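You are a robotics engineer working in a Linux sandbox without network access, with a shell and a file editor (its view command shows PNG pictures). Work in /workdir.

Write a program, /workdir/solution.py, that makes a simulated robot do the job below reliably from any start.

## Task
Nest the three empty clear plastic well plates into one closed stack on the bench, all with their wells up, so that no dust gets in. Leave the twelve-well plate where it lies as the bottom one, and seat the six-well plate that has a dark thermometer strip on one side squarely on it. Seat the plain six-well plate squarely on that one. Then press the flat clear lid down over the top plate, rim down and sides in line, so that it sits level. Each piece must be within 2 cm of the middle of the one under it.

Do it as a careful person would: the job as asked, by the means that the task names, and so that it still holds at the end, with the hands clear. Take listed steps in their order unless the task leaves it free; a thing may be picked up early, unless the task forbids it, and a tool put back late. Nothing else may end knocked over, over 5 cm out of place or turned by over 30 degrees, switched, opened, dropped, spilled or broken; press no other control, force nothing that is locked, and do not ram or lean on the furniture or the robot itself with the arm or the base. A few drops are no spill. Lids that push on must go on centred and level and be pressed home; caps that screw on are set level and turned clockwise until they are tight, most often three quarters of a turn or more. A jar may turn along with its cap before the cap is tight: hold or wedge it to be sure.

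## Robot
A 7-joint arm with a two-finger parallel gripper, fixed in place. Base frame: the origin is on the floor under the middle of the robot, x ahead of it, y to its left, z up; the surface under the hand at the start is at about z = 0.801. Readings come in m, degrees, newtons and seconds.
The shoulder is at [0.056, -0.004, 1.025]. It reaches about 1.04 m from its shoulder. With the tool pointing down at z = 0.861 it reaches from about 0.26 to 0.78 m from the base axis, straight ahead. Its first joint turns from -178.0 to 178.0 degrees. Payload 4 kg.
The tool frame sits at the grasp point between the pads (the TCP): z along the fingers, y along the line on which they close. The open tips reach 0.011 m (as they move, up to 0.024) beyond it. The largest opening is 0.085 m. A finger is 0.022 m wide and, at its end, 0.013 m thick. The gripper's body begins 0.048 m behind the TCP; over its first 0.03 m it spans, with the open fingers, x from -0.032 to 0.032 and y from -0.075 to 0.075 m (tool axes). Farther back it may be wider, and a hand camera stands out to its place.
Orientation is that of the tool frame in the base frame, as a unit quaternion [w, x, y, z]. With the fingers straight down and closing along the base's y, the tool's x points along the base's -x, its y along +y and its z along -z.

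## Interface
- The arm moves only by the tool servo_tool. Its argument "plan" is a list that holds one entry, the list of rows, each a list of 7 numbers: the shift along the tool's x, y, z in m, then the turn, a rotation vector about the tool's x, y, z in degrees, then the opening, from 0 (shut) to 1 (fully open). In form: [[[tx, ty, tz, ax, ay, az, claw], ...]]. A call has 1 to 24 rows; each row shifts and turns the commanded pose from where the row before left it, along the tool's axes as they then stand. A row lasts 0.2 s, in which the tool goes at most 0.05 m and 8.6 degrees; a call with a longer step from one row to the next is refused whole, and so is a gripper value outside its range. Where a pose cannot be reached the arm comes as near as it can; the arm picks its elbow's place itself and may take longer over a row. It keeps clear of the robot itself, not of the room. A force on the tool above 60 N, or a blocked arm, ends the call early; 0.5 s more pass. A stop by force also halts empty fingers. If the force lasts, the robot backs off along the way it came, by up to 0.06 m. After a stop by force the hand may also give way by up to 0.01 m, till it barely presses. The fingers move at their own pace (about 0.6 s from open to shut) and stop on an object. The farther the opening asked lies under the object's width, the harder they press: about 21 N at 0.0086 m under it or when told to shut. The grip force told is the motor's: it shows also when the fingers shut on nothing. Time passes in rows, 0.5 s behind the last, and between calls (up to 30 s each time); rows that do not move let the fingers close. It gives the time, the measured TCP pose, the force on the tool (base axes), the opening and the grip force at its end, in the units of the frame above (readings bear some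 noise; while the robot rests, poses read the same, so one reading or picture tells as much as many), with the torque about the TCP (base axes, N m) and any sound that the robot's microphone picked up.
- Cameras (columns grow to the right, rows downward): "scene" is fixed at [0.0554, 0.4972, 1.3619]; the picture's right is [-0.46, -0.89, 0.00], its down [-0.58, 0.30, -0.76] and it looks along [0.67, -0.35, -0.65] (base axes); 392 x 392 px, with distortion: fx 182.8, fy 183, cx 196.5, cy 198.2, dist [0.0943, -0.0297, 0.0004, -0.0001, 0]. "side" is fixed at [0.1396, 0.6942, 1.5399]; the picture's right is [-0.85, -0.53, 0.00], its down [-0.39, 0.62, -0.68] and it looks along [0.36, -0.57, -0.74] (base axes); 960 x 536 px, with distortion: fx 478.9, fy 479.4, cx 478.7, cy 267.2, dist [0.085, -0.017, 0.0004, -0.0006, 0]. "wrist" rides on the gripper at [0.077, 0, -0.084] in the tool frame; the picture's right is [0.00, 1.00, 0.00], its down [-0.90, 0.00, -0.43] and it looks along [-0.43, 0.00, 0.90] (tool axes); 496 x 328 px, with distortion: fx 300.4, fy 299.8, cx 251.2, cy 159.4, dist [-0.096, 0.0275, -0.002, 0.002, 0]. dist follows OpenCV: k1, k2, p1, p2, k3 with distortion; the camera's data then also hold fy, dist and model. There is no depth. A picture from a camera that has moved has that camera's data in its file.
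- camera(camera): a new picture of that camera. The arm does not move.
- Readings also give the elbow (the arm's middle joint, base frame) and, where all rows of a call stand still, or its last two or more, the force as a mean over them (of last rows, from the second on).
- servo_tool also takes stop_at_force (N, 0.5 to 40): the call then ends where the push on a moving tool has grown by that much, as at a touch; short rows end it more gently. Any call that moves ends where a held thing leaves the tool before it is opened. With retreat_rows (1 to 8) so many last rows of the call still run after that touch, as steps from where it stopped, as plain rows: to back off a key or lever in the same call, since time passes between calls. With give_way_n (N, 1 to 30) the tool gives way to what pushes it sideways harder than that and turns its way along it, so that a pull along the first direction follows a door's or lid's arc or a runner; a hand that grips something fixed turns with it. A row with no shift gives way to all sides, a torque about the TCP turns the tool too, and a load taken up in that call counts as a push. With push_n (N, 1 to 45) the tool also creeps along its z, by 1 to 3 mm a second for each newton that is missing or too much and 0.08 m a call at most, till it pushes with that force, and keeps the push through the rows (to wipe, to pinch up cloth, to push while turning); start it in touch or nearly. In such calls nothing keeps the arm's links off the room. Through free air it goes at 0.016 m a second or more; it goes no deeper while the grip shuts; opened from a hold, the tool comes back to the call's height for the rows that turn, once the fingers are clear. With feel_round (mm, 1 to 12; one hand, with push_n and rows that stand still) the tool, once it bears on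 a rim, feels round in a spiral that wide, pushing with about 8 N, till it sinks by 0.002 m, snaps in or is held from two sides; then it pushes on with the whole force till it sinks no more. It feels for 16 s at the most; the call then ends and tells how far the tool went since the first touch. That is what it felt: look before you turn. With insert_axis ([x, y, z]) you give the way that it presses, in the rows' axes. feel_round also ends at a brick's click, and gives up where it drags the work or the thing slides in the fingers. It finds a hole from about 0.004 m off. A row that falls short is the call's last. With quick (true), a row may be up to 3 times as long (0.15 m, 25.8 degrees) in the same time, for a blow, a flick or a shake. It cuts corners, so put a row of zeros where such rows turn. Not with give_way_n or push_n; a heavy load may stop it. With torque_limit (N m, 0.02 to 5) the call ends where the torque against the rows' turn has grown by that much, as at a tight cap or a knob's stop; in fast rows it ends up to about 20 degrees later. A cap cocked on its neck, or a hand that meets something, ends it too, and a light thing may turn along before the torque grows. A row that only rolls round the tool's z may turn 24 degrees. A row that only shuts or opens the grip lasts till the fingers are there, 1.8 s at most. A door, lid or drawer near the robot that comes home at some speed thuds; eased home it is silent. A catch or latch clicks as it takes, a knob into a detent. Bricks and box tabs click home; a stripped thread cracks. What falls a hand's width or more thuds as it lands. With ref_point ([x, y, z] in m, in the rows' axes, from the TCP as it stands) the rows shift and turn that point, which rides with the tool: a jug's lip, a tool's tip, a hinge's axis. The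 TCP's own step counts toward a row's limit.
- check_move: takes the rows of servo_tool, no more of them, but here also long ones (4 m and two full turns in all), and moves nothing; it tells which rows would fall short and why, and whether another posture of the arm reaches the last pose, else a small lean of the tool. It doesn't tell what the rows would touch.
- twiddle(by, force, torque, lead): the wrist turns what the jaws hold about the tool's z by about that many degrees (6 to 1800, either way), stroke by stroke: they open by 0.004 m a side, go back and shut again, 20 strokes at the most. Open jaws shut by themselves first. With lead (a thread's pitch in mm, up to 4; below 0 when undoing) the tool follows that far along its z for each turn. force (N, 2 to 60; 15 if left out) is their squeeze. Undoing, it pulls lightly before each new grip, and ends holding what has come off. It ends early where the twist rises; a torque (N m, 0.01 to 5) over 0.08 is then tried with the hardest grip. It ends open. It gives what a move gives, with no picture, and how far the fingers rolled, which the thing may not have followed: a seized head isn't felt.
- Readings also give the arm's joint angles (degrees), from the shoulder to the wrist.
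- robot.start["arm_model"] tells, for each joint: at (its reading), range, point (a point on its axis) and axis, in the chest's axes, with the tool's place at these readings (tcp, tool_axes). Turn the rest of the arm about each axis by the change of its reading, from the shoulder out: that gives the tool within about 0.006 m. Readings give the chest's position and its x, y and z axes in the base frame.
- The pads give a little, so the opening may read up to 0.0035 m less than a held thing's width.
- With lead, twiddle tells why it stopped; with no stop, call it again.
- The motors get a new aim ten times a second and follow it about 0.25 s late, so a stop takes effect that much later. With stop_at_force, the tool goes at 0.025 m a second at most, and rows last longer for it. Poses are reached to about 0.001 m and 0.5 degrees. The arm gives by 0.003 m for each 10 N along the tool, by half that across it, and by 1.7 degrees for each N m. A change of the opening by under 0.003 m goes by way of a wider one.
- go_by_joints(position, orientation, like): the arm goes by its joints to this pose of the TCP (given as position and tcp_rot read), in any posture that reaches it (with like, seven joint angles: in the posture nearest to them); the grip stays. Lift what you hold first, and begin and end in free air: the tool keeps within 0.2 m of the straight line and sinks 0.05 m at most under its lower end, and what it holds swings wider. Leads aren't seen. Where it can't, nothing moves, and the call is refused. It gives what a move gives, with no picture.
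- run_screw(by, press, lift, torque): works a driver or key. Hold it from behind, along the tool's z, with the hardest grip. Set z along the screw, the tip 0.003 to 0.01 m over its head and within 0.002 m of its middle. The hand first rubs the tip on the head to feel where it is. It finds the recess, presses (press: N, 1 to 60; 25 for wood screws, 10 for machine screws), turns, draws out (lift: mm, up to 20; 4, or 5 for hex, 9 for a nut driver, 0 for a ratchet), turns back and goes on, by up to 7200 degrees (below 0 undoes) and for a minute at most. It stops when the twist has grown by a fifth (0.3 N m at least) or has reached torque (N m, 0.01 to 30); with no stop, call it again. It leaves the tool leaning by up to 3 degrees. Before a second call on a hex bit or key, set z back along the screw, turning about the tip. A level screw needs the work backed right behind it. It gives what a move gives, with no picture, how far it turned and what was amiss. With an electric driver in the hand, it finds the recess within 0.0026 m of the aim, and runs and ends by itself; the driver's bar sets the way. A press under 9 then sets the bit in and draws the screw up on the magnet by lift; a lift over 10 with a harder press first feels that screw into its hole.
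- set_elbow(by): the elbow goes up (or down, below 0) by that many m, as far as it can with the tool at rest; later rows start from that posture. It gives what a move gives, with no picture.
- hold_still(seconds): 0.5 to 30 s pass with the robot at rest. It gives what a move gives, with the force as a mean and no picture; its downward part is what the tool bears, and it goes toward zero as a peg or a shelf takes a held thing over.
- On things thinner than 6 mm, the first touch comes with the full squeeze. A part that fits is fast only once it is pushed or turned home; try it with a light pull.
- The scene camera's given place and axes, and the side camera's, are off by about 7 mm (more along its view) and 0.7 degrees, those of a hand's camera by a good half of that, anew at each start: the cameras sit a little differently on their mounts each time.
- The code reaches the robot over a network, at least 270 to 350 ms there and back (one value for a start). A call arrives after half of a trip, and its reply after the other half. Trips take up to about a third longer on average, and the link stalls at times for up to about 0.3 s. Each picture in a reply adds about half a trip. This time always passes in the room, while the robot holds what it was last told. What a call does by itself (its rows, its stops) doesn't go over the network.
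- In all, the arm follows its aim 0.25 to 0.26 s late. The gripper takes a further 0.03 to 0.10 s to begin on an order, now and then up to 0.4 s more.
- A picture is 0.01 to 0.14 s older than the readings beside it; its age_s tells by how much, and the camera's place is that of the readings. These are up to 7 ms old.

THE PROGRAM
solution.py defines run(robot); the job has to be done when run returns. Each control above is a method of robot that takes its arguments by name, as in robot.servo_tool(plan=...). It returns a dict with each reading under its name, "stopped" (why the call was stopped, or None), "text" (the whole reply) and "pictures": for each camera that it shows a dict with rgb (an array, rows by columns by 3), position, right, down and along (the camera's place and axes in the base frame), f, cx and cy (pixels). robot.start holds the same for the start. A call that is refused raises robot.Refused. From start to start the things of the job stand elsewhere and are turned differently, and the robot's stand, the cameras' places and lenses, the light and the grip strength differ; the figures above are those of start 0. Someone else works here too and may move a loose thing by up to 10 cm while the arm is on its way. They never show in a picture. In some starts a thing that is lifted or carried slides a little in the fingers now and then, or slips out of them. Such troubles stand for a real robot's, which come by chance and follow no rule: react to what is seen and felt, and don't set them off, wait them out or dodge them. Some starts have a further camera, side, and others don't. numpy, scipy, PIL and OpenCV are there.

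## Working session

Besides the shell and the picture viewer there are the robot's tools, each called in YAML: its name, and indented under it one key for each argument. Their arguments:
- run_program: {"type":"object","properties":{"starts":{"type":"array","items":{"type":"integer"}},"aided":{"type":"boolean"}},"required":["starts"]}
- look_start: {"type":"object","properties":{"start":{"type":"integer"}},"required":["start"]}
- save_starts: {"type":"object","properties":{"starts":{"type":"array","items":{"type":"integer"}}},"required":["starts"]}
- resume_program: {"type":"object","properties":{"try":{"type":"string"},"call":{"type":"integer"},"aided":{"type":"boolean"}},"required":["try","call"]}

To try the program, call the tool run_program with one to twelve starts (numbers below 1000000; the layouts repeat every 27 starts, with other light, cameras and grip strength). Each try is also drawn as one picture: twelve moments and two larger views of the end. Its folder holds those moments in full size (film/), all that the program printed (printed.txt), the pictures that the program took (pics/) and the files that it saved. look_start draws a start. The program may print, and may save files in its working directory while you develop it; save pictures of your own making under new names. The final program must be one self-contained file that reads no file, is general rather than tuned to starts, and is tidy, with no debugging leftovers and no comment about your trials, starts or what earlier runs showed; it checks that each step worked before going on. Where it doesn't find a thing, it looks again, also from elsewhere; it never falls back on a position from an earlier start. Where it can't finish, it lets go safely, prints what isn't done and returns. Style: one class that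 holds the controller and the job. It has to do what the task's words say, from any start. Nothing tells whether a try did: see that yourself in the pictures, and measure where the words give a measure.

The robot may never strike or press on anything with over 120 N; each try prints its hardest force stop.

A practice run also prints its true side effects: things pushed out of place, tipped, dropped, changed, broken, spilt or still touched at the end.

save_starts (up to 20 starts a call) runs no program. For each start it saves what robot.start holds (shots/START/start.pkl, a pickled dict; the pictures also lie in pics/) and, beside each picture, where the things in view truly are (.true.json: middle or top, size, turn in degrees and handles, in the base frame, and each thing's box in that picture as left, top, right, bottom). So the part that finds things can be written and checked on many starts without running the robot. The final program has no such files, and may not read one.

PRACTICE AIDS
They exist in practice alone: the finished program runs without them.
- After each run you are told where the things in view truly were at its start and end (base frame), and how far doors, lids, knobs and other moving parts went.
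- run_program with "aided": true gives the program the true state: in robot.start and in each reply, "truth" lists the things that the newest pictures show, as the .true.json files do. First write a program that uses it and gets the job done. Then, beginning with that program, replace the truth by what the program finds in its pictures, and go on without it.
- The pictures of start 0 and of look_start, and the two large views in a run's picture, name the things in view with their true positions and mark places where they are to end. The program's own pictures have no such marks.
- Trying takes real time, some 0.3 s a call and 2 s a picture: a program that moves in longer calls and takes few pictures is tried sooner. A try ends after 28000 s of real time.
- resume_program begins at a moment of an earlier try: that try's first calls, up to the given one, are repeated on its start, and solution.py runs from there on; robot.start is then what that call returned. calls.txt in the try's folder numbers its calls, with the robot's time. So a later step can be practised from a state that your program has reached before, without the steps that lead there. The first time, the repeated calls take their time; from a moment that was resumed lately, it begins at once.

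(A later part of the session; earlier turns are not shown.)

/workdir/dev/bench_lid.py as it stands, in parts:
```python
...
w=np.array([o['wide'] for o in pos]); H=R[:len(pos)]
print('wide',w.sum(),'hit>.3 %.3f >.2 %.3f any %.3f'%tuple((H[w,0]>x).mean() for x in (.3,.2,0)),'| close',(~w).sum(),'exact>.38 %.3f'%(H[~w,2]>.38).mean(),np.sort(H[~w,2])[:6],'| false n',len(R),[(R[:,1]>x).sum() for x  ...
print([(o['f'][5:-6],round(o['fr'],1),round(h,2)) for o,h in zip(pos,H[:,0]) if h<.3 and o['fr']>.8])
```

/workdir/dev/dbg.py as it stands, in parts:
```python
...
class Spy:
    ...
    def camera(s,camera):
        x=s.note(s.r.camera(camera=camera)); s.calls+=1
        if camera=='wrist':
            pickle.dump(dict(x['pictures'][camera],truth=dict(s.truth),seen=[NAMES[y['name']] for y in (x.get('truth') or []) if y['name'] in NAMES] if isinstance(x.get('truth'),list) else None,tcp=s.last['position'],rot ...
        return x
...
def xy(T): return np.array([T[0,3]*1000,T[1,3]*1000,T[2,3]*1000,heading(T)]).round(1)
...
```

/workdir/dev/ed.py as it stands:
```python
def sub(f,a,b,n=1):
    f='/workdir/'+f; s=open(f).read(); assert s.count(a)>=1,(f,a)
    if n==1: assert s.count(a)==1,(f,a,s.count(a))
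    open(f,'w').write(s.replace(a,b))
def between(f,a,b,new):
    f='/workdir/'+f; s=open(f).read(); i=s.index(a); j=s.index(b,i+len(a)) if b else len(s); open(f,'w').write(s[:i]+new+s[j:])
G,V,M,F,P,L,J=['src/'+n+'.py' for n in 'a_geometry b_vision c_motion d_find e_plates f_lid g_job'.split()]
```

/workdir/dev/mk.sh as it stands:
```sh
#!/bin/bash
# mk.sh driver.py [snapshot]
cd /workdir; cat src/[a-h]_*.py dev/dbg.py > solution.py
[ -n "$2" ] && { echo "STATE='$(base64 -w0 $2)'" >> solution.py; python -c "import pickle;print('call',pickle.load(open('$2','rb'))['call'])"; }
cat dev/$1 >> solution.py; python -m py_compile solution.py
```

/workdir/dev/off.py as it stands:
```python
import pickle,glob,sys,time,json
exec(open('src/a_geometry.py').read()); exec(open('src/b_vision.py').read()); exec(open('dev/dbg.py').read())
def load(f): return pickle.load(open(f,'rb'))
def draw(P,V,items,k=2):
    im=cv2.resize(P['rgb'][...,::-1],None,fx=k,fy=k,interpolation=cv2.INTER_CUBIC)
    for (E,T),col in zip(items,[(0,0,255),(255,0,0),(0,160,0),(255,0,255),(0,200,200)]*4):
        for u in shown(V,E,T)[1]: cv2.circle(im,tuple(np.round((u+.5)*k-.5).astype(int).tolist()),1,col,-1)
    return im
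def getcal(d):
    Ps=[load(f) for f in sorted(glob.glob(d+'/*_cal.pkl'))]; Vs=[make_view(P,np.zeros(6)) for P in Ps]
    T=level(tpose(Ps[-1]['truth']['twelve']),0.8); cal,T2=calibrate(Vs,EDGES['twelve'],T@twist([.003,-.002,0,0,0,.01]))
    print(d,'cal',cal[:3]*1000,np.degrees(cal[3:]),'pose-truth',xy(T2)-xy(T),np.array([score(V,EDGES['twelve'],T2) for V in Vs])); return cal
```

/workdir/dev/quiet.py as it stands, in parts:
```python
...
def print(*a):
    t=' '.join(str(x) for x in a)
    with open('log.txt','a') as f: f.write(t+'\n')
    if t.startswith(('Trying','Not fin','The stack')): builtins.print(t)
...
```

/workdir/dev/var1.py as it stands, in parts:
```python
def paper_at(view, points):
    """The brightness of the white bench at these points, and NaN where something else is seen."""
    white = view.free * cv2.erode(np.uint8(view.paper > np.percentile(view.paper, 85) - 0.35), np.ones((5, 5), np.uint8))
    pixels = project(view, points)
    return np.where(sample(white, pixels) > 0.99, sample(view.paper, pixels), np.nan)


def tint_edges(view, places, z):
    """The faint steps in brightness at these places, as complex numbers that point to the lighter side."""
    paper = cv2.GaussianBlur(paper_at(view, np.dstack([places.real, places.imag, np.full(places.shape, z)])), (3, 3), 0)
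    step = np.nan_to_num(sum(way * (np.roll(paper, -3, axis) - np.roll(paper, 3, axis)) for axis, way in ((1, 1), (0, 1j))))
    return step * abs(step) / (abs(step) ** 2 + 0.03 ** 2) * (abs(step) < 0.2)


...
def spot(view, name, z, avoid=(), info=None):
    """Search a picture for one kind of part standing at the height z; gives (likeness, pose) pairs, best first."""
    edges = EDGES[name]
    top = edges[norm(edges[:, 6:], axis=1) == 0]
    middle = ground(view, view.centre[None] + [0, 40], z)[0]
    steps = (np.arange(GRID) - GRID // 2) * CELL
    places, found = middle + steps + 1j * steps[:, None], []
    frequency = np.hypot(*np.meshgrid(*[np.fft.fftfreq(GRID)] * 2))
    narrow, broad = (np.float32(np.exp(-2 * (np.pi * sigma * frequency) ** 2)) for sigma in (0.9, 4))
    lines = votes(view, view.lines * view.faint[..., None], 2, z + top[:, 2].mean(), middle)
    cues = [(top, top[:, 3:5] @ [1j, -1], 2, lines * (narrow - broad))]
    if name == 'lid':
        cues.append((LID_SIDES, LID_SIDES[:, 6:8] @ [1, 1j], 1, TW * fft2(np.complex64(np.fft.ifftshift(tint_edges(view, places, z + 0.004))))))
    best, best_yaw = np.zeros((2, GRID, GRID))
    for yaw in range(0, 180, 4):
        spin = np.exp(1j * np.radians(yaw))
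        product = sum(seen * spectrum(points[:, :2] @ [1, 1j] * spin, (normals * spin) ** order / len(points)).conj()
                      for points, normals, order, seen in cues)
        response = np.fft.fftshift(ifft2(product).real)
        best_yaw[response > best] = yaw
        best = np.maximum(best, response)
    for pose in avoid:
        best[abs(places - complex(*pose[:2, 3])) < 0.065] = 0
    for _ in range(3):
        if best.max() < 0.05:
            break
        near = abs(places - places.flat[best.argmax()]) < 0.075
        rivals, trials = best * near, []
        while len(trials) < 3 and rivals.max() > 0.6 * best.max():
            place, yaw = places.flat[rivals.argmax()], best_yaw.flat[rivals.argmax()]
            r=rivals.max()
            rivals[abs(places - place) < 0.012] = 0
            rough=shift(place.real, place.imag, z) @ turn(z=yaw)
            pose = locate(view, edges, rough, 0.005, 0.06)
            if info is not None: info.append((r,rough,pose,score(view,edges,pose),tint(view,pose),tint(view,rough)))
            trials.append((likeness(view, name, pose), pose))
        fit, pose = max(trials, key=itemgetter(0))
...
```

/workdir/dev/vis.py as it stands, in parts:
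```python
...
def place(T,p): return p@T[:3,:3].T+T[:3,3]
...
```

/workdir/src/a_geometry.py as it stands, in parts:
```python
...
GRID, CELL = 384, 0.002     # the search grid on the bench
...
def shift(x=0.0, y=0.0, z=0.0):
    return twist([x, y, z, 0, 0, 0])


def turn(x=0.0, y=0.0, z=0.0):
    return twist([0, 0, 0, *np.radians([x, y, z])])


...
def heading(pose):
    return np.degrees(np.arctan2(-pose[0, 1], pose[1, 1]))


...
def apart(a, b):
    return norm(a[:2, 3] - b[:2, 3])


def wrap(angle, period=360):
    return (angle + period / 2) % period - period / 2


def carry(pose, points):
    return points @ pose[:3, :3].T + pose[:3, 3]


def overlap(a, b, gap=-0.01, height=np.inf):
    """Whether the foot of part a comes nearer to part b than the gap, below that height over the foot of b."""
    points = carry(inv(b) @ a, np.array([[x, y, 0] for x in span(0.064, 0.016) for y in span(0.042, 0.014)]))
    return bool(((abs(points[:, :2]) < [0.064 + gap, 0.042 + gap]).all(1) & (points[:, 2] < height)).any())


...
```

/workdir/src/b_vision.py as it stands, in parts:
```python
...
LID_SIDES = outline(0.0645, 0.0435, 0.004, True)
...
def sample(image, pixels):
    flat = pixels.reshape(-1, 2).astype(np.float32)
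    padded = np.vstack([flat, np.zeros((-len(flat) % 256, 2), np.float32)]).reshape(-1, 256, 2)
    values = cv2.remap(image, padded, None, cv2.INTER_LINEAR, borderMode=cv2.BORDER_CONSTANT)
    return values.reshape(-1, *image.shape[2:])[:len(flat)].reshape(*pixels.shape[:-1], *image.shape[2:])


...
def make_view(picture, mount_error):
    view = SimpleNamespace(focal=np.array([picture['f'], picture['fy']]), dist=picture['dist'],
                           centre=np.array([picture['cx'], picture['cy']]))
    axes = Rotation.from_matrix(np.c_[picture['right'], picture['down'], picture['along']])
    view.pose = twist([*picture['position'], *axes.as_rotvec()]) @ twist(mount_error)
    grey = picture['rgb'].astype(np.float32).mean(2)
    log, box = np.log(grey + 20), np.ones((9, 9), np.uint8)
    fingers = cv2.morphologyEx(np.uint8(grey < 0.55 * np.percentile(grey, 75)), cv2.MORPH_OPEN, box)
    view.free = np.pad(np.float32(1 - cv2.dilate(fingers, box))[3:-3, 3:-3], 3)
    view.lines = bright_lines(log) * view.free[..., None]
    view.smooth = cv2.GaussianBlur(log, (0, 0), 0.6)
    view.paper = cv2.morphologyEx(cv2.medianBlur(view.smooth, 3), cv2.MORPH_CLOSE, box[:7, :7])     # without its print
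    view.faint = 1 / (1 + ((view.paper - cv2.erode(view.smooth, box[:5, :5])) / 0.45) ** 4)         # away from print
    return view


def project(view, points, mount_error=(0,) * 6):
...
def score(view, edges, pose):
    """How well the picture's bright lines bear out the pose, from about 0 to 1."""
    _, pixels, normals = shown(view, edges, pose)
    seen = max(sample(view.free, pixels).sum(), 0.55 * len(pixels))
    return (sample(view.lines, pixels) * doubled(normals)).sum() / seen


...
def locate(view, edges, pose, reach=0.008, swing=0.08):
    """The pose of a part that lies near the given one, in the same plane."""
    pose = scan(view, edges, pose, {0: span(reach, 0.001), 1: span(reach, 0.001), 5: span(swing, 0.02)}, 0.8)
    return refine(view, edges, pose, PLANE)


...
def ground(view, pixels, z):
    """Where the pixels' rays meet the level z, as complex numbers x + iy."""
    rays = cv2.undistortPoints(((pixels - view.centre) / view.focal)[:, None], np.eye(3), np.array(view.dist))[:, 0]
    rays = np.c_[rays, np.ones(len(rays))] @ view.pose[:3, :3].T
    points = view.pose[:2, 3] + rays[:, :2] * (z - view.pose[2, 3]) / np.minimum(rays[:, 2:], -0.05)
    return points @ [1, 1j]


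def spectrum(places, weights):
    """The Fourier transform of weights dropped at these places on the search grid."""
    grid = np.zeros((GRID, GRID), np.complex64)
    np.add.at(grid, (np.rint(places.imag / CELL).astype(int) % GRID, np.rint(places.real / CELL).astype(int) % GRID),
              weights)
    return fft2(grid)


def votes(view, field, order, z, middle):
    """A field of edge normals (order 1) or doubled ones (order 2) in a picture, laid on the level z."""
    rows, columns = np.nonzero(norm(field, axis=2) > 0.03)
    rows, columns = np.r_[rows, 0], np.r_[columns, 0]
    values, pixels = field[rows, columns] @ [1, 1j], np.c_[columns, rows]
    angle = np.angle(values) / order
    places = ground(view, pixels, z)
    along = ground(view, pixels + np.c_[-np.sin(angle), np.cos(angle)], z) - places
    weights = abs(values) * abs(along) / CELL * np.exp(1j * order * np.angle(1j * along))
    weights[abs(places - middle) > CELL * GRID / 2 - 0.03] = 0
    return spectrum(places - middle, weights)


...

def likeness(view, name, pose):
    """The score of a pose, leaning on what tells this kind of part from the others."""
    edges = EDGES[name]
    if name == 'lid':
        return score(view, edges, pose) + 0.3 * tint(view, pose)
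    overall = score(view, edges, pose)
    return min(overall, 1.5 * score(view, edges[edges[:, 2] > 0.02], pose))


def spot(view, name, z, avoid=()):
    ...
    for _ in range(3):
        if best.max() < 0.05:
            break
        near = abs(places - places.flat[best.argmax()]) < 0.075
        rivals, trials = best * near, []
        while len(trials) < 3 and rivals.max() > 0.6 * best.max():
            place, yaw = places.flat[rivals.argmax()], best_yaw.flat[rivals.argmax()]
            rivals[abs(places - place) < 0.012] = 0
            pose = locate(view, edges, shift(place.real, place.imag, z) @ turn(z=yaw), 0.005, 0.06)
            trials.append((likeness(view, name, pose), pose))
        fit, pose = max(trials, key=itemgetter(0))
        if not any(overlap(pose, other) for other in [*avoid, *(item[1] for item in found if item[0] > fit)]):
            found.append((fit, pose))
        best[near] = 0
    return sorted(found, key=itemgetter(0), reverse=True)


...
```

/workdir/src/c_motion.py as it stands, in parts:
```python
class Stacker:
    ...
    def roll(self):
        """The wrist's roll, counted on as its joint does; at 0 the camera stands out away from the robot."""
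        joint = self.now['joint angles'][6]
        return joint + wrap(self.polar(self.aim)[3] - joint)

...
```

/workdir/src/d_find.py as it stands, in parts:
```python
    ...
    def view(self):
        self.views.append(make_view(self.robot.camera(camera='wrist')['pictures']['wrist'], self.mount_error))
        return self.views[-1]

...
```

View /workdir/v/t47.png

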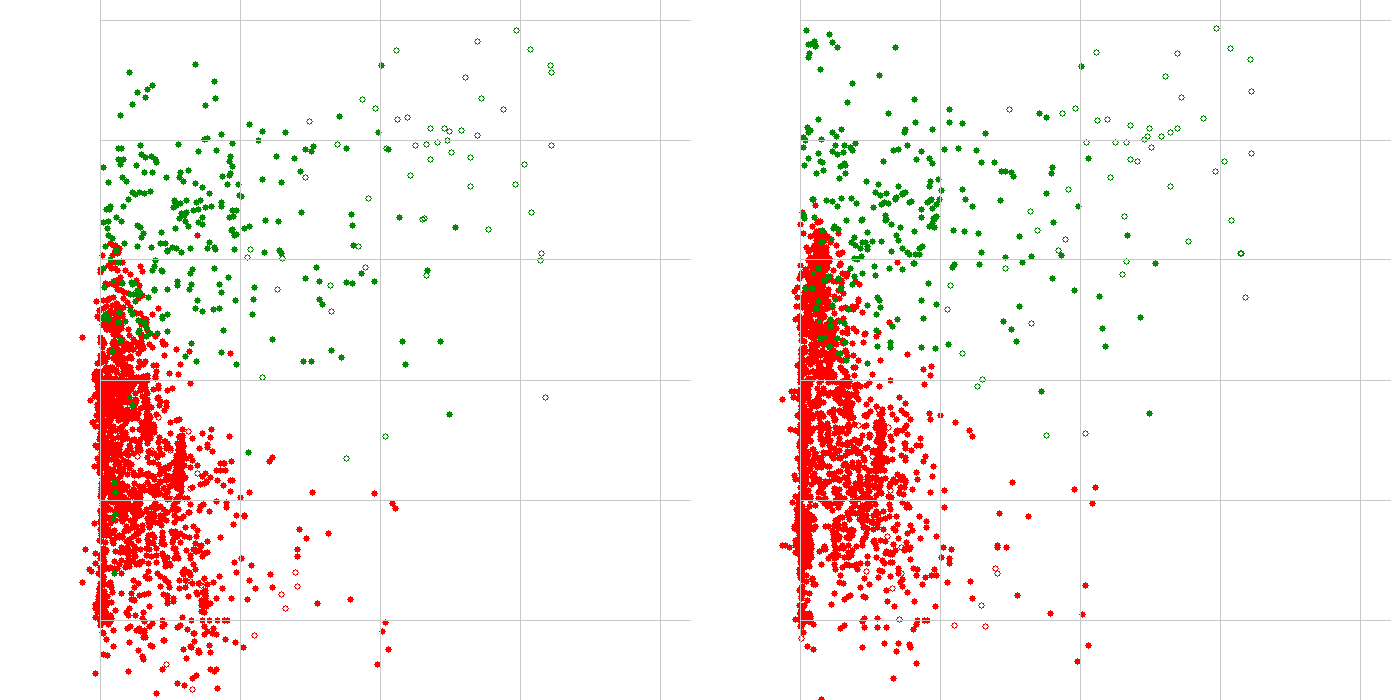

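```bash
cd /workdir; cat > dev/bench3.py <<'E'
exec(open('dev/off.py').read())
for v in sys.argv[1:]: exec(open(v).read())
from multiprocessing import Pool
cv2.setNumThreads(1)
B=load('dev/bench_lid.pkl')
pos=[o for o in B if o['fr']>.6]; neg=[o for o in B if o['fr']<.05 and o['wide']][::3]
def one(o):
    V=make_view(load(o['f']),o['cal']); info=[]; spot(V,'lid',.8,o['others'],info); out=[]
    for r,rough,p,sc,t1,t0 in info:
        if norm(p[:2,3]-[.06,0])>.88 or any(overlap(p,x) for x in o['others']): continue
        k=1 if apart(p,o['T'])<.015 and abs(wrap(heading(p)-heading(o['T']),180))<10 else 0 if apart(p,o['T'])>.1 else .5
        prof=[paper_at(V,np.array([carry(q, LID_SIDES[:, :3] + d * LID_SIDES[:, 6:]) for d in np.arange(-.024,.025,.002)])) for q in (p,rough)]
        fa=sample(V.faint,project(V,np.array([carry(rough, LID_SIDES[:, :3] + d * LID_SIDES[:, 6:]) for d in np.arange(-.024,.025,.002)])))
        out.append(dict(k=k,r=r,sc=sc,t1=t1,t0=t0,p=p,rough=rough,prof=np.float32(prof),fa=np.float32(fa),o=o))
    return out
with Pool(2) as p: R=p.map(one,pos+neg)
pickle.dump((R,pos,neg),open('/tmp/R.pkl','wb'))
A=sorted([x for r in R for x in r if x['k']==0],key=lambda x:-x['t0']); ims=[]; seen=set()
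for x in A:
    key=(x['o']['f'][:16],*np.round(x['p'][:2,3],1))
    if key in seen: continue
    seen.add(key); P=load(x['o']['f']); ims.append(draw(P,make_view(P,x['o']['cal']),[(LID_SIDES[::5]*[1,1,1,1,1,1,0,0,0],x['rough'])],1))
    if len(ims)==9: break
cv2.imwrite('v/t47.png',np.vstack([np.hstack(ims[i:i+3]) for i in range(0,len(ims),3)]))
E
time python dev/bench3.py dev/var1.py
```

```text
real	2m23.933s
user	4m39.938s
sys	0m3.678s
```

View /workdir/v/t47.png

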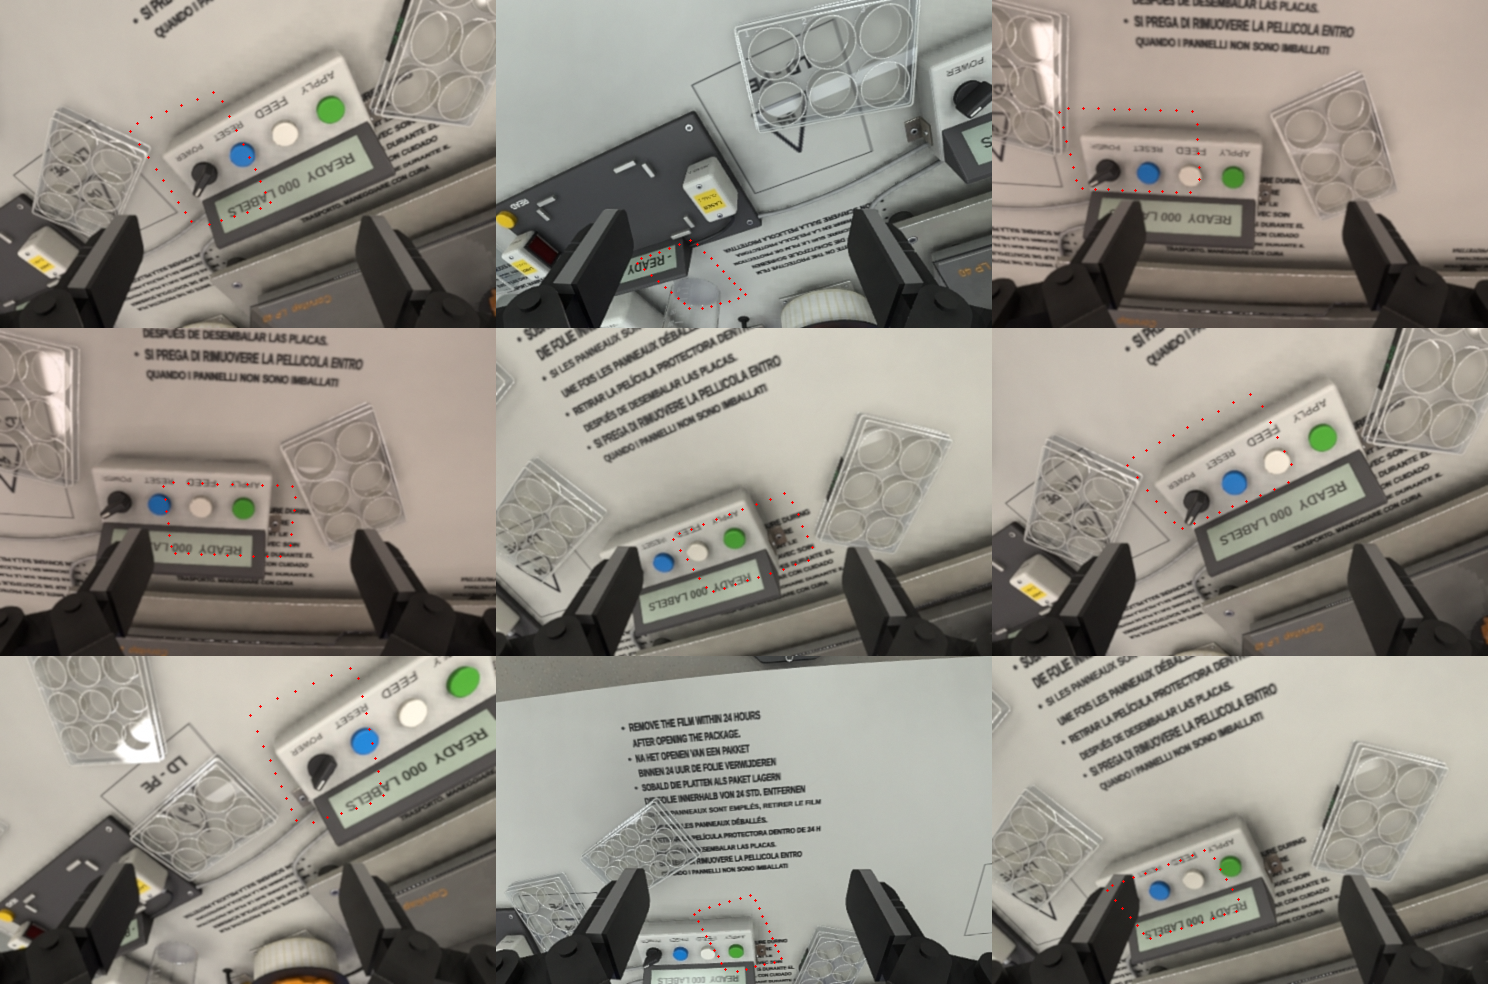

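```bash
cd /workdir; cat > dev/bench4.py <<'E'
import pickle,numpy as np,warnings
warnings.simplefilter('ignore')
R,pos,neg=pickle.load(open('/tmp/R.pkl','rb'))
at=lambda p,d:p[12+d//2]
def t_old(p):
    s=at(p,8)-at(p,-8); s=s[~np.isnan(s)]; return np.sum(np.clip(s/.06,-.5,1)*(abs(s)<.2))/max(len(s),.8*p.shape[1])
def mk(a,b,wi,wo,sc=.05,need=.8):
    def f(p):
        s=at(p,a)-at(p,-a)
        e=np.nan_to_num(wi*abs(at(p,-b)-at(p,-a)),nan=.03)+np.nan_to_num(wo*abs(at(p,b)-at(p,a)),nan=.0)
        ok=~np.isnan(s); s,e=s[ok],e[ok]
        return np.sum(np.clip((s-e)/sc,0,1)*(s<.2))/max(len(s),need*p.shape[1])
    return f
def ev(name,f,w,both):
    val=lambda x:x['sc']+w*(max(f(x['prof'][0]),f(x['prof'][1])) if both else f(x['prof'][0]))
    H=np.array([max([val(x) for x in r if x['k']==1],default=0) for r in R[:len(pos)]]); wide=np.array([o['wide'] for o in pos])
    F=np.sort([max([val(x) for x in r if x['k']==0],default=0) for r in R])[::-1]
    print('%-28s w%.1f b%d'%(name,w,both),'F top',F[[0,4,9,19,39]].round(2),'hit at F[4,9,19]',[round((H[wide]>F[i]).mean(),2) for i in (4,9,19)],'H pct',np.percentile(H[wide],[0,5,10,25,50]).round(2),'close min',np.sort(H[~wide])[:3].round(2))
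for w in (.3,.6): ev('old',t_old,w,0); ev('old',t_old,w,1)
for a,b in ((8,16),(6,14),(8,20),(6,20)):
  for wi,wo in ((1,1),(1,0),(2,1)):
    for w in (.4,.7): ev(str((a,b,wi,wo)),mk(a,b,wi,wo),w,1)
E
python dev/bench4.py
```

```text
old                          w0.3 b0 F top [0.48 0.33 0.3  0.25 0.22] hit at F[4,9,19] [np.float64(0.58), np.float64(0.68), np.float64(0.88)] H pct [0.07 0.21 0.23 0.28 0.35] close min [0.43 0.48 0.56]
old                          w0.3 b1 F top [0.49 0.34 0.32 0.26 0.24] hit at F[4,9,19] [np.float64(0.6), np.float64(0.71), np.float64(0.93)] H pct [0.23 0.26 0.27 0.31 0.36] close min [0.44 0.48 0.56]
old                          w0.6 b0 F top [0.53 0.41 0.4  0.39 0.37] hit at F[4,9,19] [np.float64(0.89), np.float64(0.92), np.float64(0.93)] H pct [0.13 0.38 0.4  0.48 0.56] close min [0.51 0.64 0.74]
old                          w0.6 b1 F top [0.55 0.44 0.43 0.42 0.41] hit at F[4,9,19] [np.float64(0.98), np.float64(0.99), np.float64(0.99)] H pct [0.41 0.47 0.48 0.53 0.59] close min [0.54 0.64 0.74]
(8, 16, 1, 1)                w0.4 b1 F top [0.43 0.35 0.3  0.25 0.22] hit at F[4,9,19] [np.float64(0.66), np.float64(0.93), np.float64(1.0)] H pct [0.26 0.29 0.31 0.33 0.38] close min [0.45 0.54 0.54]
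(8, 16, 1, 1)                w0.7 b1 F top [0.45 0.44 0.39 0.35 0.32] hit at F[4,9,19] [np.float64(0.97), np.float64(1.0), np.float64(1.0)] H pct [0.4  0.46 0.48 0.52 0.58] close min [0.52 0.67 0.7 ]
(8, 16, 1, 0)                w0.4 b1 F top [0.44 0.37 0.32 0.28 0.25] hit at F[4,9,19] [np.float64(0.76), np.float64(0.95), np.float64(1.0)] H pct [0.3  0.32 0.34 0.37 0.43] close min [0.48 0.56 0.59]
(8, 16, 1, 0)                w0.7 b1 F top [0.5  0.46 0.43 0.4  0.38] hit at F[4,9,19] [np.float64(0.99), np.float64(1.0), np.float64(1.0)] H pct [0.45 0.51 0.53 0.57 0.66] close min [0.58 0.72 0.76]
(8, 16, 2, 1)                w0.4 b1 F top [0.43 0.34 0.3  0.23 0.2 ] hit at F[4,9,19] [np.float64(0.41), np.float64(0.64), np.float64(0.97)] H pct [0.19 0.24 0.25 0.28 0.32] close min [0.43 0.44 0.5 ]
(8, 16, 2, 1)                w0.7 b1 F top [0.44 0.41 0.36 0.3  0.28] hit at F[4,9,19] [np.float64(0.74), np.float64(0.92), np.float64(0.99)] H pct [0.27 0.34 0.37 0.41 0.48] close min [0.48 0.51 0.57]
(6, 14, 1, 1)                w0.4 b1 F top [0.44 0.35 0.31 0.24 0.21] hit at F[4,9,19] [np.float64(0.42), np.float64(0.6), np.float64(0.93)] H pct [0.19 0.23 0.26 0.28 0.33] close min [0.42 0.51 0.51]
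(6, 14, 1, 1)                w0.7 b1 F top [0.46 0.43 0.4  0.32 0.29] hit at F[4,9,19] [np.float64(0.71), np.float64(0.83), np.float64(0.99)] H pct [0.28 0.36 0.38 0.42 0.48] close min [0.47 0.62 0.64]
(6, 14, 1, 0)                w0.4 b1 F top [0.48 0.36 0.34 0.28 0.26] hit at F[4,9,19] [np.float64(0.66), np.float64(0.74), np.float64(0.99)] H pct [0.27 0.3  0.31 0.34 0.39] close min [0.46 0.52 0.53]
(6, 14, 1, 0)                w0.7 b1 F top [0.54 0.46 0.44 0.42 0.39] hit at F[4,9,19] [np.float64(0.96), np.float64(1.0), np.float64(1.0)] H pct [0.44 0.47 0.49 0.53 0.59] close min [0.54 0.63 0.66]
(6, 14, 2, 1)                w0.4 b1 F top [0.43 0.33 0.3  0.24 0.19] hit at F[4,9,19] [np.float64(0.32), np.float64(0.43), np.float64(0.7)] H pct [0.13 0.18 0.2  0.24 0.29] close min [0.41 0.45 0.46]
(6, 14, 2, 1)                w0.7 b1 F top [0.44 0.42 0.38 0.29 0.27] hit at F[4,9,19] [np.float64(0.49), np.float64(0.66), np.float64(0.87)] H pct [0.22 0.26 0.28 0.35 0.41] close min [0.45 0.51 0.55]
(8, 20, 1, 1)                w0.4 b1 F top [0.44 0.33 0.29 0.24 0.21] hit at F[4,9,19] [np.float64(0.66), np.float64(0.89), np.float64(1.0)] H pct [0.25 0.28 0.29 0.32 0.36] close min [0.44 0.51 0.53]
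(8, 20, 1, 1)                w0.7 b1 F top [0.45 0.39 0.37 0.34 0.31] hit at F[4,9,19] [np.float64(0.99), np.float64(1.0), np.float64(1.0)] H pct [0.38 0.43 0.45 0.49 0.55] close min [0.51 0.62 0.68]
(8, 20, 1, 0)                w0.4 b1 F top [0.44 0.35 0.31 0.26 0.24] hit at F[4,9,19] [np.float64(0.77), np.float64(0.96), np.float64(1.0)] H pct [0.28 0.31 0.33 0.36 0.41] close min [0.48 0.55 0.57]
(8, 20, 1, 0)                w0.7 b1 F top [0.46 0.44 0.41 0.39 0.37] hit at F[4,9,19] [np.float64(1.0), np.float64(1.0), np.float64(1.0)] H pct [0.44 0.5  0.51 0.56 0.64] close min [0.58 0.71 0.72]
(8, 20, 2, 1)                w0.4 b1 F top [0.43 0.33 0.27 0.22 0.19] hit at F[4,9,19] [np.float64(0.33), np.float64(0.64), np.float64(0.9)] H pct [0.18 0.21 0.22 0.25 0.29] close min [0.4  0.44 0.45]
(8, 20, 2, 1)                w0.7 b1 F top [0.44 0.35 0.32 0.29 0.27] hit at F[4,9,19] [np.float64(0.8), np.float64(0.88), np.float64(0.94)] H pct [0.25 0.29 0.31 0.37 0.42] close min [0.42 0.51 0.51]
(6, 20, 1, 1)                w0.4 b1 F top [0.43 0.33 0.3  0.24 0.21] hit at F[4,9,19] [np.float64(0.35), np.float64(0.55), np.float64(0.87)] H pct [0.16 0.22 0.23 0.25 0.3 ] close min [0.43 0.48 0.49]
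(6, 20, 1, 1)                w0.7 b1 F top [0.44 0.41 0.36 0.34 0.3 ] hit at F[4,9,19] [np.float64(0.63), np.float64(0.84), np.float64(0.92)] H pct [0.22 0.32 0.34 0.38 0.43] close min [0.49 0.57 0.6 ]
(6, 20, 1, 0)                w0.4 b1 F top [0.45 0.35 0.31 0.26 0.24] hit at F[4,9,19] [np.float64(0.59), np.float64(0.79), np.float64(0.99)] H pct [0.25 0.29 0.29 0.32 0.37] close min [0.45 0.5  0.52]
(6, 20, 1, 0)                w0.7 b1 F top [0.49 0.43 0.41 0.38 0.36] hit at F[4,9,19] [np.float64(0.96), np.float64(0.97), np.float64(1.0)] H pct [0.4  0.44 0.45 0.5  0.55] close min [0.53 0.59 0.65]
(6, 20, 2, 1)                w0.4 b1 F top [0.42 0.33 0.28 0.23 0.18] hit at F[4,9,19] [np.float64(0.24), np.float64(0.32), np.float64(0.55)] H pct [0.08 0.15 0.17 0.19 0.24] close min [0.38 0.39 0.42]
(6, 20, 2, 1)                w0.7 b1 F top [0.43 0.4  0.34 0.28 0.26] hit at F[4,9,19] [np.float64(0.31), np.float64(0.44), np.float64(0.71)] H pct [0.13 0.22 0.23 0.27 0.32] close min [0.4  0.42 0.47]
```

```bash
cd /workdir; python - <<'E'
exec(open('dev/ed.py').read())
between(V,'def votes(','def likeness(','''def line_votes(view, z, middle):
    """The picture's bright lines, laid on the level z."""
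    field = view.lines * view.faint[..., None]
    rows, columns = np.nonzero(norm(field, axis=2) > 0.03)
    rows, columns = np.r_[rows, 0], np.r_[columns, 0]
    values, pixels = field[rows, columns] @ [1, 1j], np.c_[columns, rows]
    angle = np.angle(values) / 2
    places = ground(view, pixels, z)
    along = ground(view, pixels + np.c_[-np.sin(angle), np.cos(angle)], z) - places
    weights = abs(values) * abs(along) / CELL * np.exp(2j * np.angle(1j * along))
    weights[abs(places - middle) > CELL * GRID / 2 - 0.03] = 0
    return spectrum(places - middle, weights)


def paper_at(view, points):
    """The brightness of the white bench at these points, and NaN where something else is seen."""
    pixels = project(view, points)
    return np.where(sample(view.white, pixels) > 0.99, sample(view.paper, pixels), np.nan)


def tint_votes(view, z, places):
    """The faint steps in the bench's brightness on the search grid, pointing to their lighter side."""
    paper = cv2.GaussianBlur(paper_at(view, np.dstack([places.real, places.imag, np.full(places.shape, z)])), (3, 3), 0)
    x, y = (np.roll(paper, -3, axis) - np.roll(paper, 3, axis) for axis in (1, 0))
    step = np.fft.ifftshift(np.nan_to_num(x + 1j * y))
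    return fft2(np.complex64(step * abs(step) / (abs(step) ** 2 + 0.03 ** 2) * (abs(step) < 0.2)))


def tint(view, pose):
    """How far the bench is evenly a little darker inside the lid's outline than outside it, from 0 to 1."""
    rings = [LID_SIDES[:, :3] + outwards * LID_SIDES[:, 6:] for outwards in (0.008, -0.008, -0.02)]
    outside, inside, deeper = paper_at(view, carry(pose, np.array(rings)))
    step = outside - inside
    signs = np.clip((step - abs(deeper - inside)) / 0.05, 0, 1) * (step < 0.2)
    return np.nansum(signs) / max(np.isfinite(step).sum(), 0.8 * len(step))


''')
sub(V,"score(view, edges, pose) + 0.3 * tint(view, pose)","score(view, edges, pose) + 0.7 * tint(view, pose) - 0.1")
sub(V,'''    frequency = np.hypot(*np.meshgrid(*[np.fft.fftfreq(GRID)] * 2))
    narrow, wide, broad = (np.float32(np.exp(-2 * (np.pi * sigma * frequency) ** 2)) for sigma in (0.9, 1.5, 4))
    lines = votes(view, view.lines * view.faint[..., None], 2, z + top[:, 2].mean(), middle)
    cues = [(top, top[:, 3:5] @ [1j, -1], 2, lines * (narrow - broad))]
    if name == 'lid':
        cues.append((LID_SIDES, LID_SIDES[:, 6:8] @ [1, 1j], 1, votes(view, tint_edges(view), 1, z + 0.004, middle) * wide))
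''','''    steps = (np.arange(GRID) - GRID // 2) * CELL
    places, found = middle + steps + 1j * steps[:, None], []
    frequency = np.hypot(*np.meshgrid(*[np.fft.fftfreq(GRID)] * 2))
    narrow, broad = (np.float32(np.exp(-2 * (np.pi * sigma * frequency) ** 2)) for sigma in (0.9, 4))
    cues = [(top, top[:, 3:5] @ [1j, -1], 2, line_votes(view, z + top[:, 2].mean(), middle) * (narrow - broad))]
    if name == 'lid':
        cues.append((LID_SIDES, LID_SIDES[:, 6:8] @ [1, 1j], 1, 0.3 * tint_votes(view, z + 0.004, places)))
''')
sub(V,'''    steps = (np.arange(GRID) - GRID // 2) * CELL
    places, found = middle + steps + 1j * steps[:, None], []
    for pose in avoid:''','''    for pose in avoid:''')
sub(V,'''        while len(trials) < 3 and''','''        while len(trials) < 6 and''')
sub(V,'''            pose = locate(view, edges, shift(place.real, place.imag, z) @ turn(z=yaw), 0.005, 0.06)
            trials.append((likeness(view, name, pose), pose))
''','''            rough = shift(place.real, place.imag, z) @ turn(z=yaw)
            trials += [(likeness(view, name, pose), pose) for pose in (rough, locate(view, edges, rough, 0.005, 0.06))]
''')
sub(V,'''    view.paper = cv2.morphologyEx(cv2.medianBlur(view.smooth, 3), cv2.MORPH_CLOSE, box[:7, :7])     # without its print
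    view.faint = 1 / (1 + ((view.paper - cv2.erode(view.smooth, box[:5, :5])) / 0.45) ** 4)         # away from print
''','''    view.paper = cv2.morphologyEx(cv2.medianBlur(view.smooth, 3), cv2.MORPH_CLOSE, box[:7, :7])     # without its print
    view.faint = 1 / (1 + ((view.paper - cv2.erode(view.smooth, box[:5, :5])) / 0.45) ** 4)         # away from print
    view.white = view.free * cv2.erode(np.uint8(view.paper > np.percentile(view.paper, 85) - 0.35), box[:5, :5])
''')
sub('dev/bench_lid.py',"(o['f'][5:-6],round(o['fr'],1),round(h,2))","'%s %.1f %.2f'%(o['f'][5:-6],o['fr'],h)")
sub('dev/bench_lid.py',"[(R[:,1]>x).sum() for","[int((R[:,1]>x).sum()) for")
E
cat >> dev/bench_lid.py <<'E'
print(['%s %.2f'%(o['f'][5:-6],h) for o,h in zip(pos+neg,R[:,1]) if h>.29])
E
python dev/bench_lid.py
```

```text
wide 136 hit>.3 0.993 >.2 1.000 any 1.000 | close 43 exact>.38 0.977 [0.   0.48 0.61 0.62 0.68 0.72] | false n 461 [31, 15, 11, 0] 185s
[]
['038_start18/008 0.30', '038_start18/1750 0.31', '038_start22/008 0.33', '039_start18/071 0.31', '039_start22/008 0.32', '039_start22/082 0.35', '040_start18/008 0.31', '040_start22/008 0.33', '053_start118/019 0.34', '039_start18/030 0.36', '053_start109/004 0.35', '053_start47/039 0.33', '053_start47/045 0.29']
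```

```bash
cd /workdir; cat > dev/bench_show2.py <<'E'
exec(open('dev/off.py').read())
B={o['f'][5:-6]:o for o in load('dev/bench_lid.pkl')}
ims=[]; ks=sys.argv[1:]
for k,o in B.items():
    if not o['wide'] and o['fr']>.6:
        V=make_view(load(o['f']),o['cal']); r=spot(V,'lid',.8,o['others'])
        if not r or apart(r[0][1],o['T'])>.0025 or r[0][0]<.5: ks.append(k); print('close',k,o['fr'],xy(o['T']))
for k in ks:
    o=B[k]; P=load(o['f']); V=make_view(P,o['cal']); r=[x for x in spot(V,'lid',.8,o['others']) if x[0]>.29]
    print(k,[('%.2f %.2f'%(a,tint(V,p)),xy(p)) for a,p in r])
    ims.append(draw(P,V,[(LID_SIDES[::3]*[1,1,1,1,1,1,0,0,0],p) for a,p in r],1))
ims+=[0*ims[0]]*(-len(ims)%3)
cv2.imwrite('v/t47.png',np.vstack([np.hstack(ims[i:i+3]) for i in range(0,len(ims),3)]))
E
python dev/bench_show2.py 038_start18/008 038_start22/008 039_start22/082 053_start118/019 039_start18/030 053_start109/004 053_start47/039
```

```text
close 036_start11/028 0.6135467 [ 462.    2.  800. -118.]
close 036_start13/024 1.0 [706. -92. 800. -92.]
038_start18/008 [('0.38 0.52', array([686.7, -53.8, 800. , 167.5])), ('0.30 0.47', array([ 837.5, -292.5,  800. ,  136. ]))]
038_start22/008 [('0.52 0.72', array([ 744.5, -113.6,  800. ,   49.1])), ('0.33 0.51', array([ 836.4, -290.4,  800. ,  136. ]))]
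039_start22/082 [('0.50 0.70', array([ 744.3, -113.9,  800. ,   49.1])), ('0.35 0.51', array([ 836.9, -292.1,  800. ,  136. ]))]
053_start118/019 [('0.44 0.55', array([ 707.4, -147. ,  800. ,    9.1])), ('0.34 0.04', array([593.6, 218.6, 800. ,  66.6]))]
039_start18/030 [('0.36 0.39', array([873.2, 277.6, 800. , 134.9]))]
053_start109/004 [('0.35 0.06', array([209.2, 159.2, 800. ,   7.1]))]
053_start47/039 [('0.33 0.02', array([754. , 463.2, 800. ,  88.5]))]
036_start11/028 [('0.48 0.32', array([463.4,   1.1, 800. ,  61.9]))]
036_start13/024 [('0.95 0.75', array([705.2, -88.4, 800. ,  88.2]))]
```

View /workdir/v/t47.png

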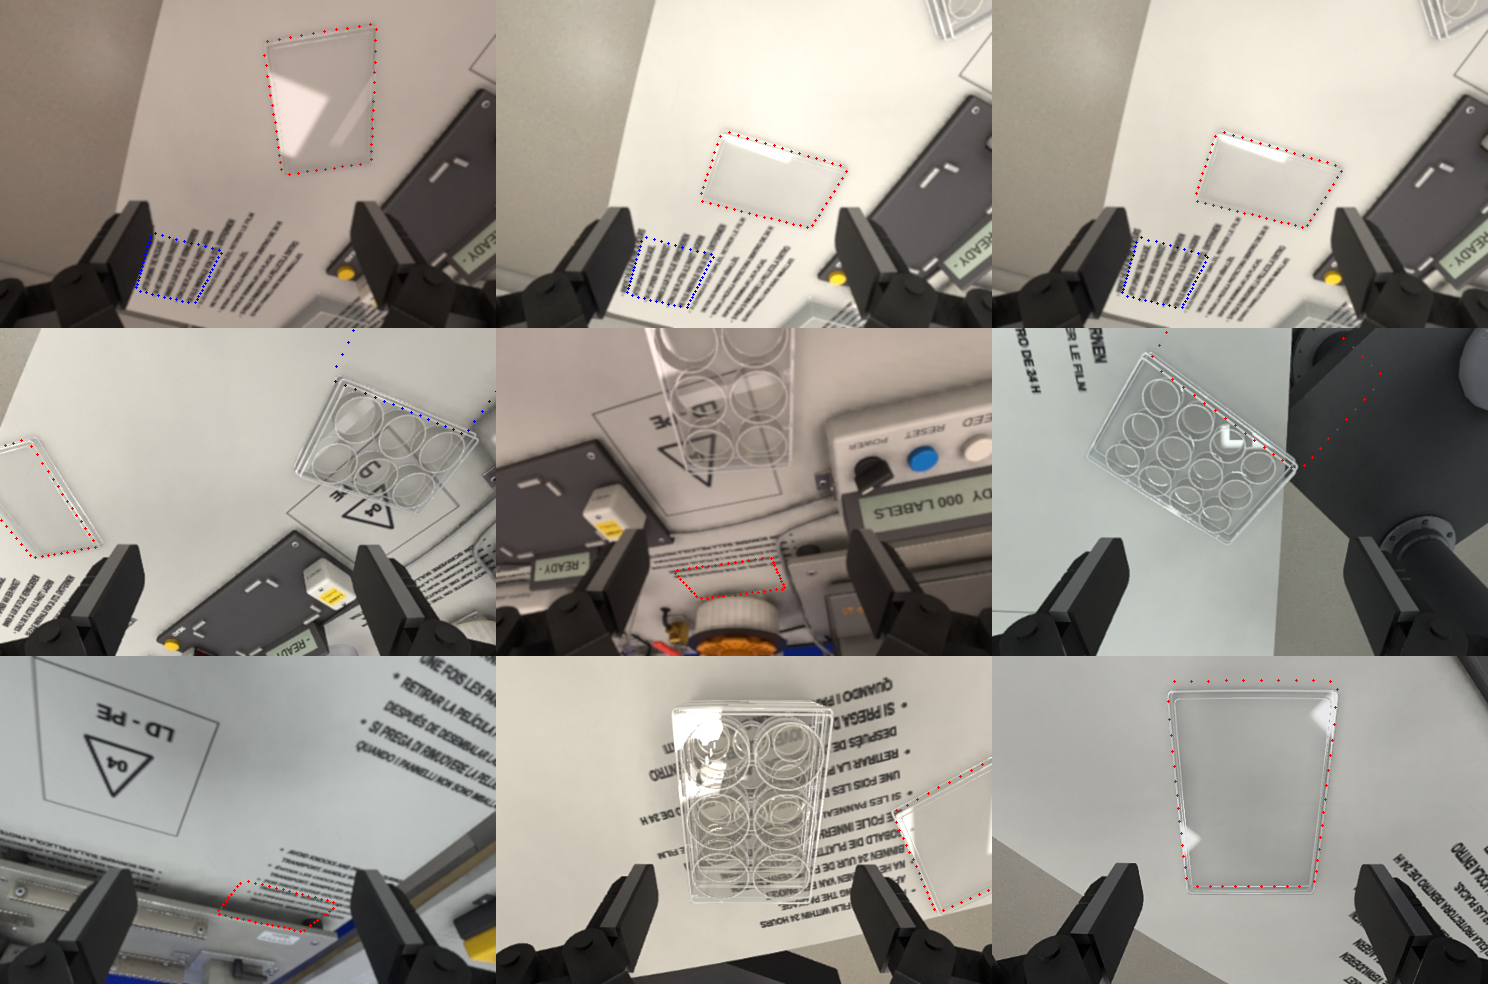

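```bash
cd /workdir; python - <<'E'
exec(open('dev/ed.py').read())
sub(V,"0.7 * tint(view, pose) - 0.1","0.7 * tint(view, pose) - 0.16")
sub(V,"locate(view, edges, rough, 0.005, 0.06)","locate(view, edges, rough, 0.007, 0.06)")
E
python dev/bench_show2.py; awk '$2>88 && $2<168' runs/053_start74/calls.txt | tr '\n' ';'
cat > dev/g11.py <<'E'
def run(robot):
    r=Spy(robot); print(r.start['text'][:200])
    r.servo_tool(plan=[[[0,0,0,0,0,0,.3]]*3]); r.servo_tool(plan=[[[0,0,-.01,0,0,0,.3]]*5]); r.servo_tool(plan=[[[0,0,0,0,0,0,1]]*3]); r.camera(camera='wrist')
    print(r.truth['strip'],r.truth.get('twelve'))
E
dev/mk.sh g11.py
```

```text
close 036_start11/028 0.6135467 [ 462.    2.  800. -118.]
close 036_start13/024 1.0 [706. -92. 800. -92.]
036_start11/028 [('0.42 0.32', array([463.4,   1.1, 800. ,  61.9]))]
036_start13/024 [('0.89 0.75', array([705.2, -88.4, 800. ,  88.2]))]
42 88.8 s servo_tool;43 90.4 s servo_tool;44 92.2 s servo_tool;45 94.2 s servo_tool;46 95.8 s servo_tool;47 97.2 s servo_tool;48 97.5 s camera;49 100.3 s servo_tool;50 101.7 s servo_tool;51 103.1 s servo_tool;52 104.5 s servo_tool;53 105.9 s servo_tool;54 107.3 s servo_tool;55 108.7 s servo_tool;56 110.1 s servo_tool;57 111.9 s servo_tool;58 113.9 s servo_tool;59 115.5 s servo_tool;60 116.9 s servo_tool;61 117.2 s camera;62 120.0 s servo_tool;63 121.4 s servo_tool;64 122.8 s servo_tool;65 124.2 s servo_tool;66 125.6 s servo_tool;67 127.4 s servo_tool;68 129.4 s servo_tool;69 131.0 s servo_tool;70 132.4 s servo_tool;71 132.7 s camera;72 135.6 s servo_tool;73 137.0 s servo_tool;74 138.4 s servo_tool;75 139.8 s servo_tool;76 141.2 s servo_tool;77 142.6 s servo_tool;78 144.3 s servo_tool;79 146.4 s servo_tool;80 148.0 s servo_tool;81 149.4 s servo_tool;82 149.7 s camera;83 152.5 s servo_tool;84 153.9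 s servo_tool;85 155.3 s servo_tool;86 156.7 s servo_tool;87 158.1 s servo_tool;88 159.7 s servo_tool;89 161.6 s servo_tool;90 163.6 s servo_tool;91 165.2 s servo_tool;92 166.6 s servo_tool;93 166.9 s camera;
```

resume_program:
  try: "053_start74"
  call: 45
  aided: true

```text
start 74: the program ran to its end; ended at 99 s after 4 calls; force stops 0; side effects: none; picture: runs/054_start74/film.png
truly, at the start (base frame, m): six-well plate with thermometer strip middle [0.61, -0.064, 0.811], turned 3.0 degrees; twelve-well plate middle [0.364, -0.055, 0.81], turned -74.0 degrees; six-well plate middle [0.628, -0.347, 0.811], turned -83.0 degrees; well plate lid middle [0.411, -0.655, 0.805], turned -176.0 degrees; apply button middle [0.628, -0.139, 0.834], slid to -0.0 (shut 0.0, open 0.004); feed button middle [0.628, -0.177, 0.834], slid to -0.0 (shut 0.0, open 0.004); reset button middle [0.628, -0.214, 0.834], slid to -0.0 (shut 0.0, open 0.004); labeller power switch middle [0.628, -0.251, 0.839], turned to 60.0 degrees (shut 0.0, open 60.0); printer cover middle [0.823, -0.087, 1.012], turned to -0.0 degrees (shut 0.0, open 165.0); print head lever middle [0.8, 0.092, 0.994], turned to -0.0 degrees (shut 0.0, open 85.0); ribbon supply knob middle [0.875, -0.031, 1.054], turned to 0.0 degrees (shut 0.0, open 360.0); ribbon take-up knob middle [0.873, 0.062, 1.053], turned to 0.0 degrees (shut 0.0, open 360.0); liner rewind knob middle [0.875, -0.079, 0.916], turned to 0.0 degrees (shut 0.0, open 360.0)
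truly, at the end (base frame, m): six-well plate with thermometer strip middle [0.371, -0.06, 0.828], turned 106.0 degrees; twelve-well plate middle [0.371, -0.06, 0.81], turned -74.0 degrees; six-well plate middle [0.628, -0.347, 0.811], turned -83.0 degrees; well plate lid middle [0.411, -0.655, 0.805], turned -176.0 degrees; apply button middle [0.628, -0.139, 0.834], slid to -0.0 (shut 0.0, open 0.004); feed button middle [0.628, -0.177, 0.834], slid to -0.0 (shut 0.0, open 0.004); reset button middle [0.628, -0.214, 0.834], slid to -0.0 (shut 0.0, open 0.004); labeller power switch middle [0.628, -0.251, 0.839], turned to 60.0 degrees (shut 0.0, open 60.0)
truly, parts that move: apply button slides from 0 (shut) to 4 (open) mm: -0 at the start, -0 to -0 on the way, -0 at the end; feed button slides from 0 (shut) to 4 (open) mm: -0 at the start, -0 to -0 on the way, -0 at the end; reset button slides from 0 (shut) to 4 (open) mm: -0 at the start, -0 to -0 on the way, -0 at the end; labeller power switch turns from 0 (shut) to 60 (open) degrees: 60 at the start, 60 to 60 on the way, 60 at the end; printer cover turns from 0 (shut) to 165 (open) degrees: -0 at the start, -0 to -0 on the way, -0 at the end; print head lever turns from 0 (shut) to 85 (open) degrees: -0 at the start, -0 to -0 on the way, -0 at the end; ribbon supply knob turns from 0 (shut) to 360 (open) degrees: 0 at the start, 0 to 0 on the way, 0 at the end; ribbon take-up knob turns from 0 (shut) to 360 (open) degrees: 0 at the start, 0 to 0 on the way, 0 at the end
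time: 92.3
position: [0.3707, -0.0596, 0.8492]
tcp_rot: [0.003, 0.8, -0.6, 0.0]
wrist_force: [-1.0, -2.0, 5.6]
mean force: [-0.75, -1.08, 4.49]
moment: [-0.07, -0.13, -0.08]
gripper_width: 0.0121
grip
{'name': 'six-well plate with thermometer strip', 'centre': [0.371, -0.06, 0.828], 'size': [0.128, 0.086, 0.02], 'yaw': 106.0, 'tilt': 0, 'foot_top_z': [0.818, 0.838]} {'name': 'twelve-well plate', 'centre': [0.371, -0.06, 0.81], 'size': [0.128, 0.085, 0.02], 'yaw': -74.0, 'tilt': 0, 'foot_top_z': [0.8, 0.82]}
```

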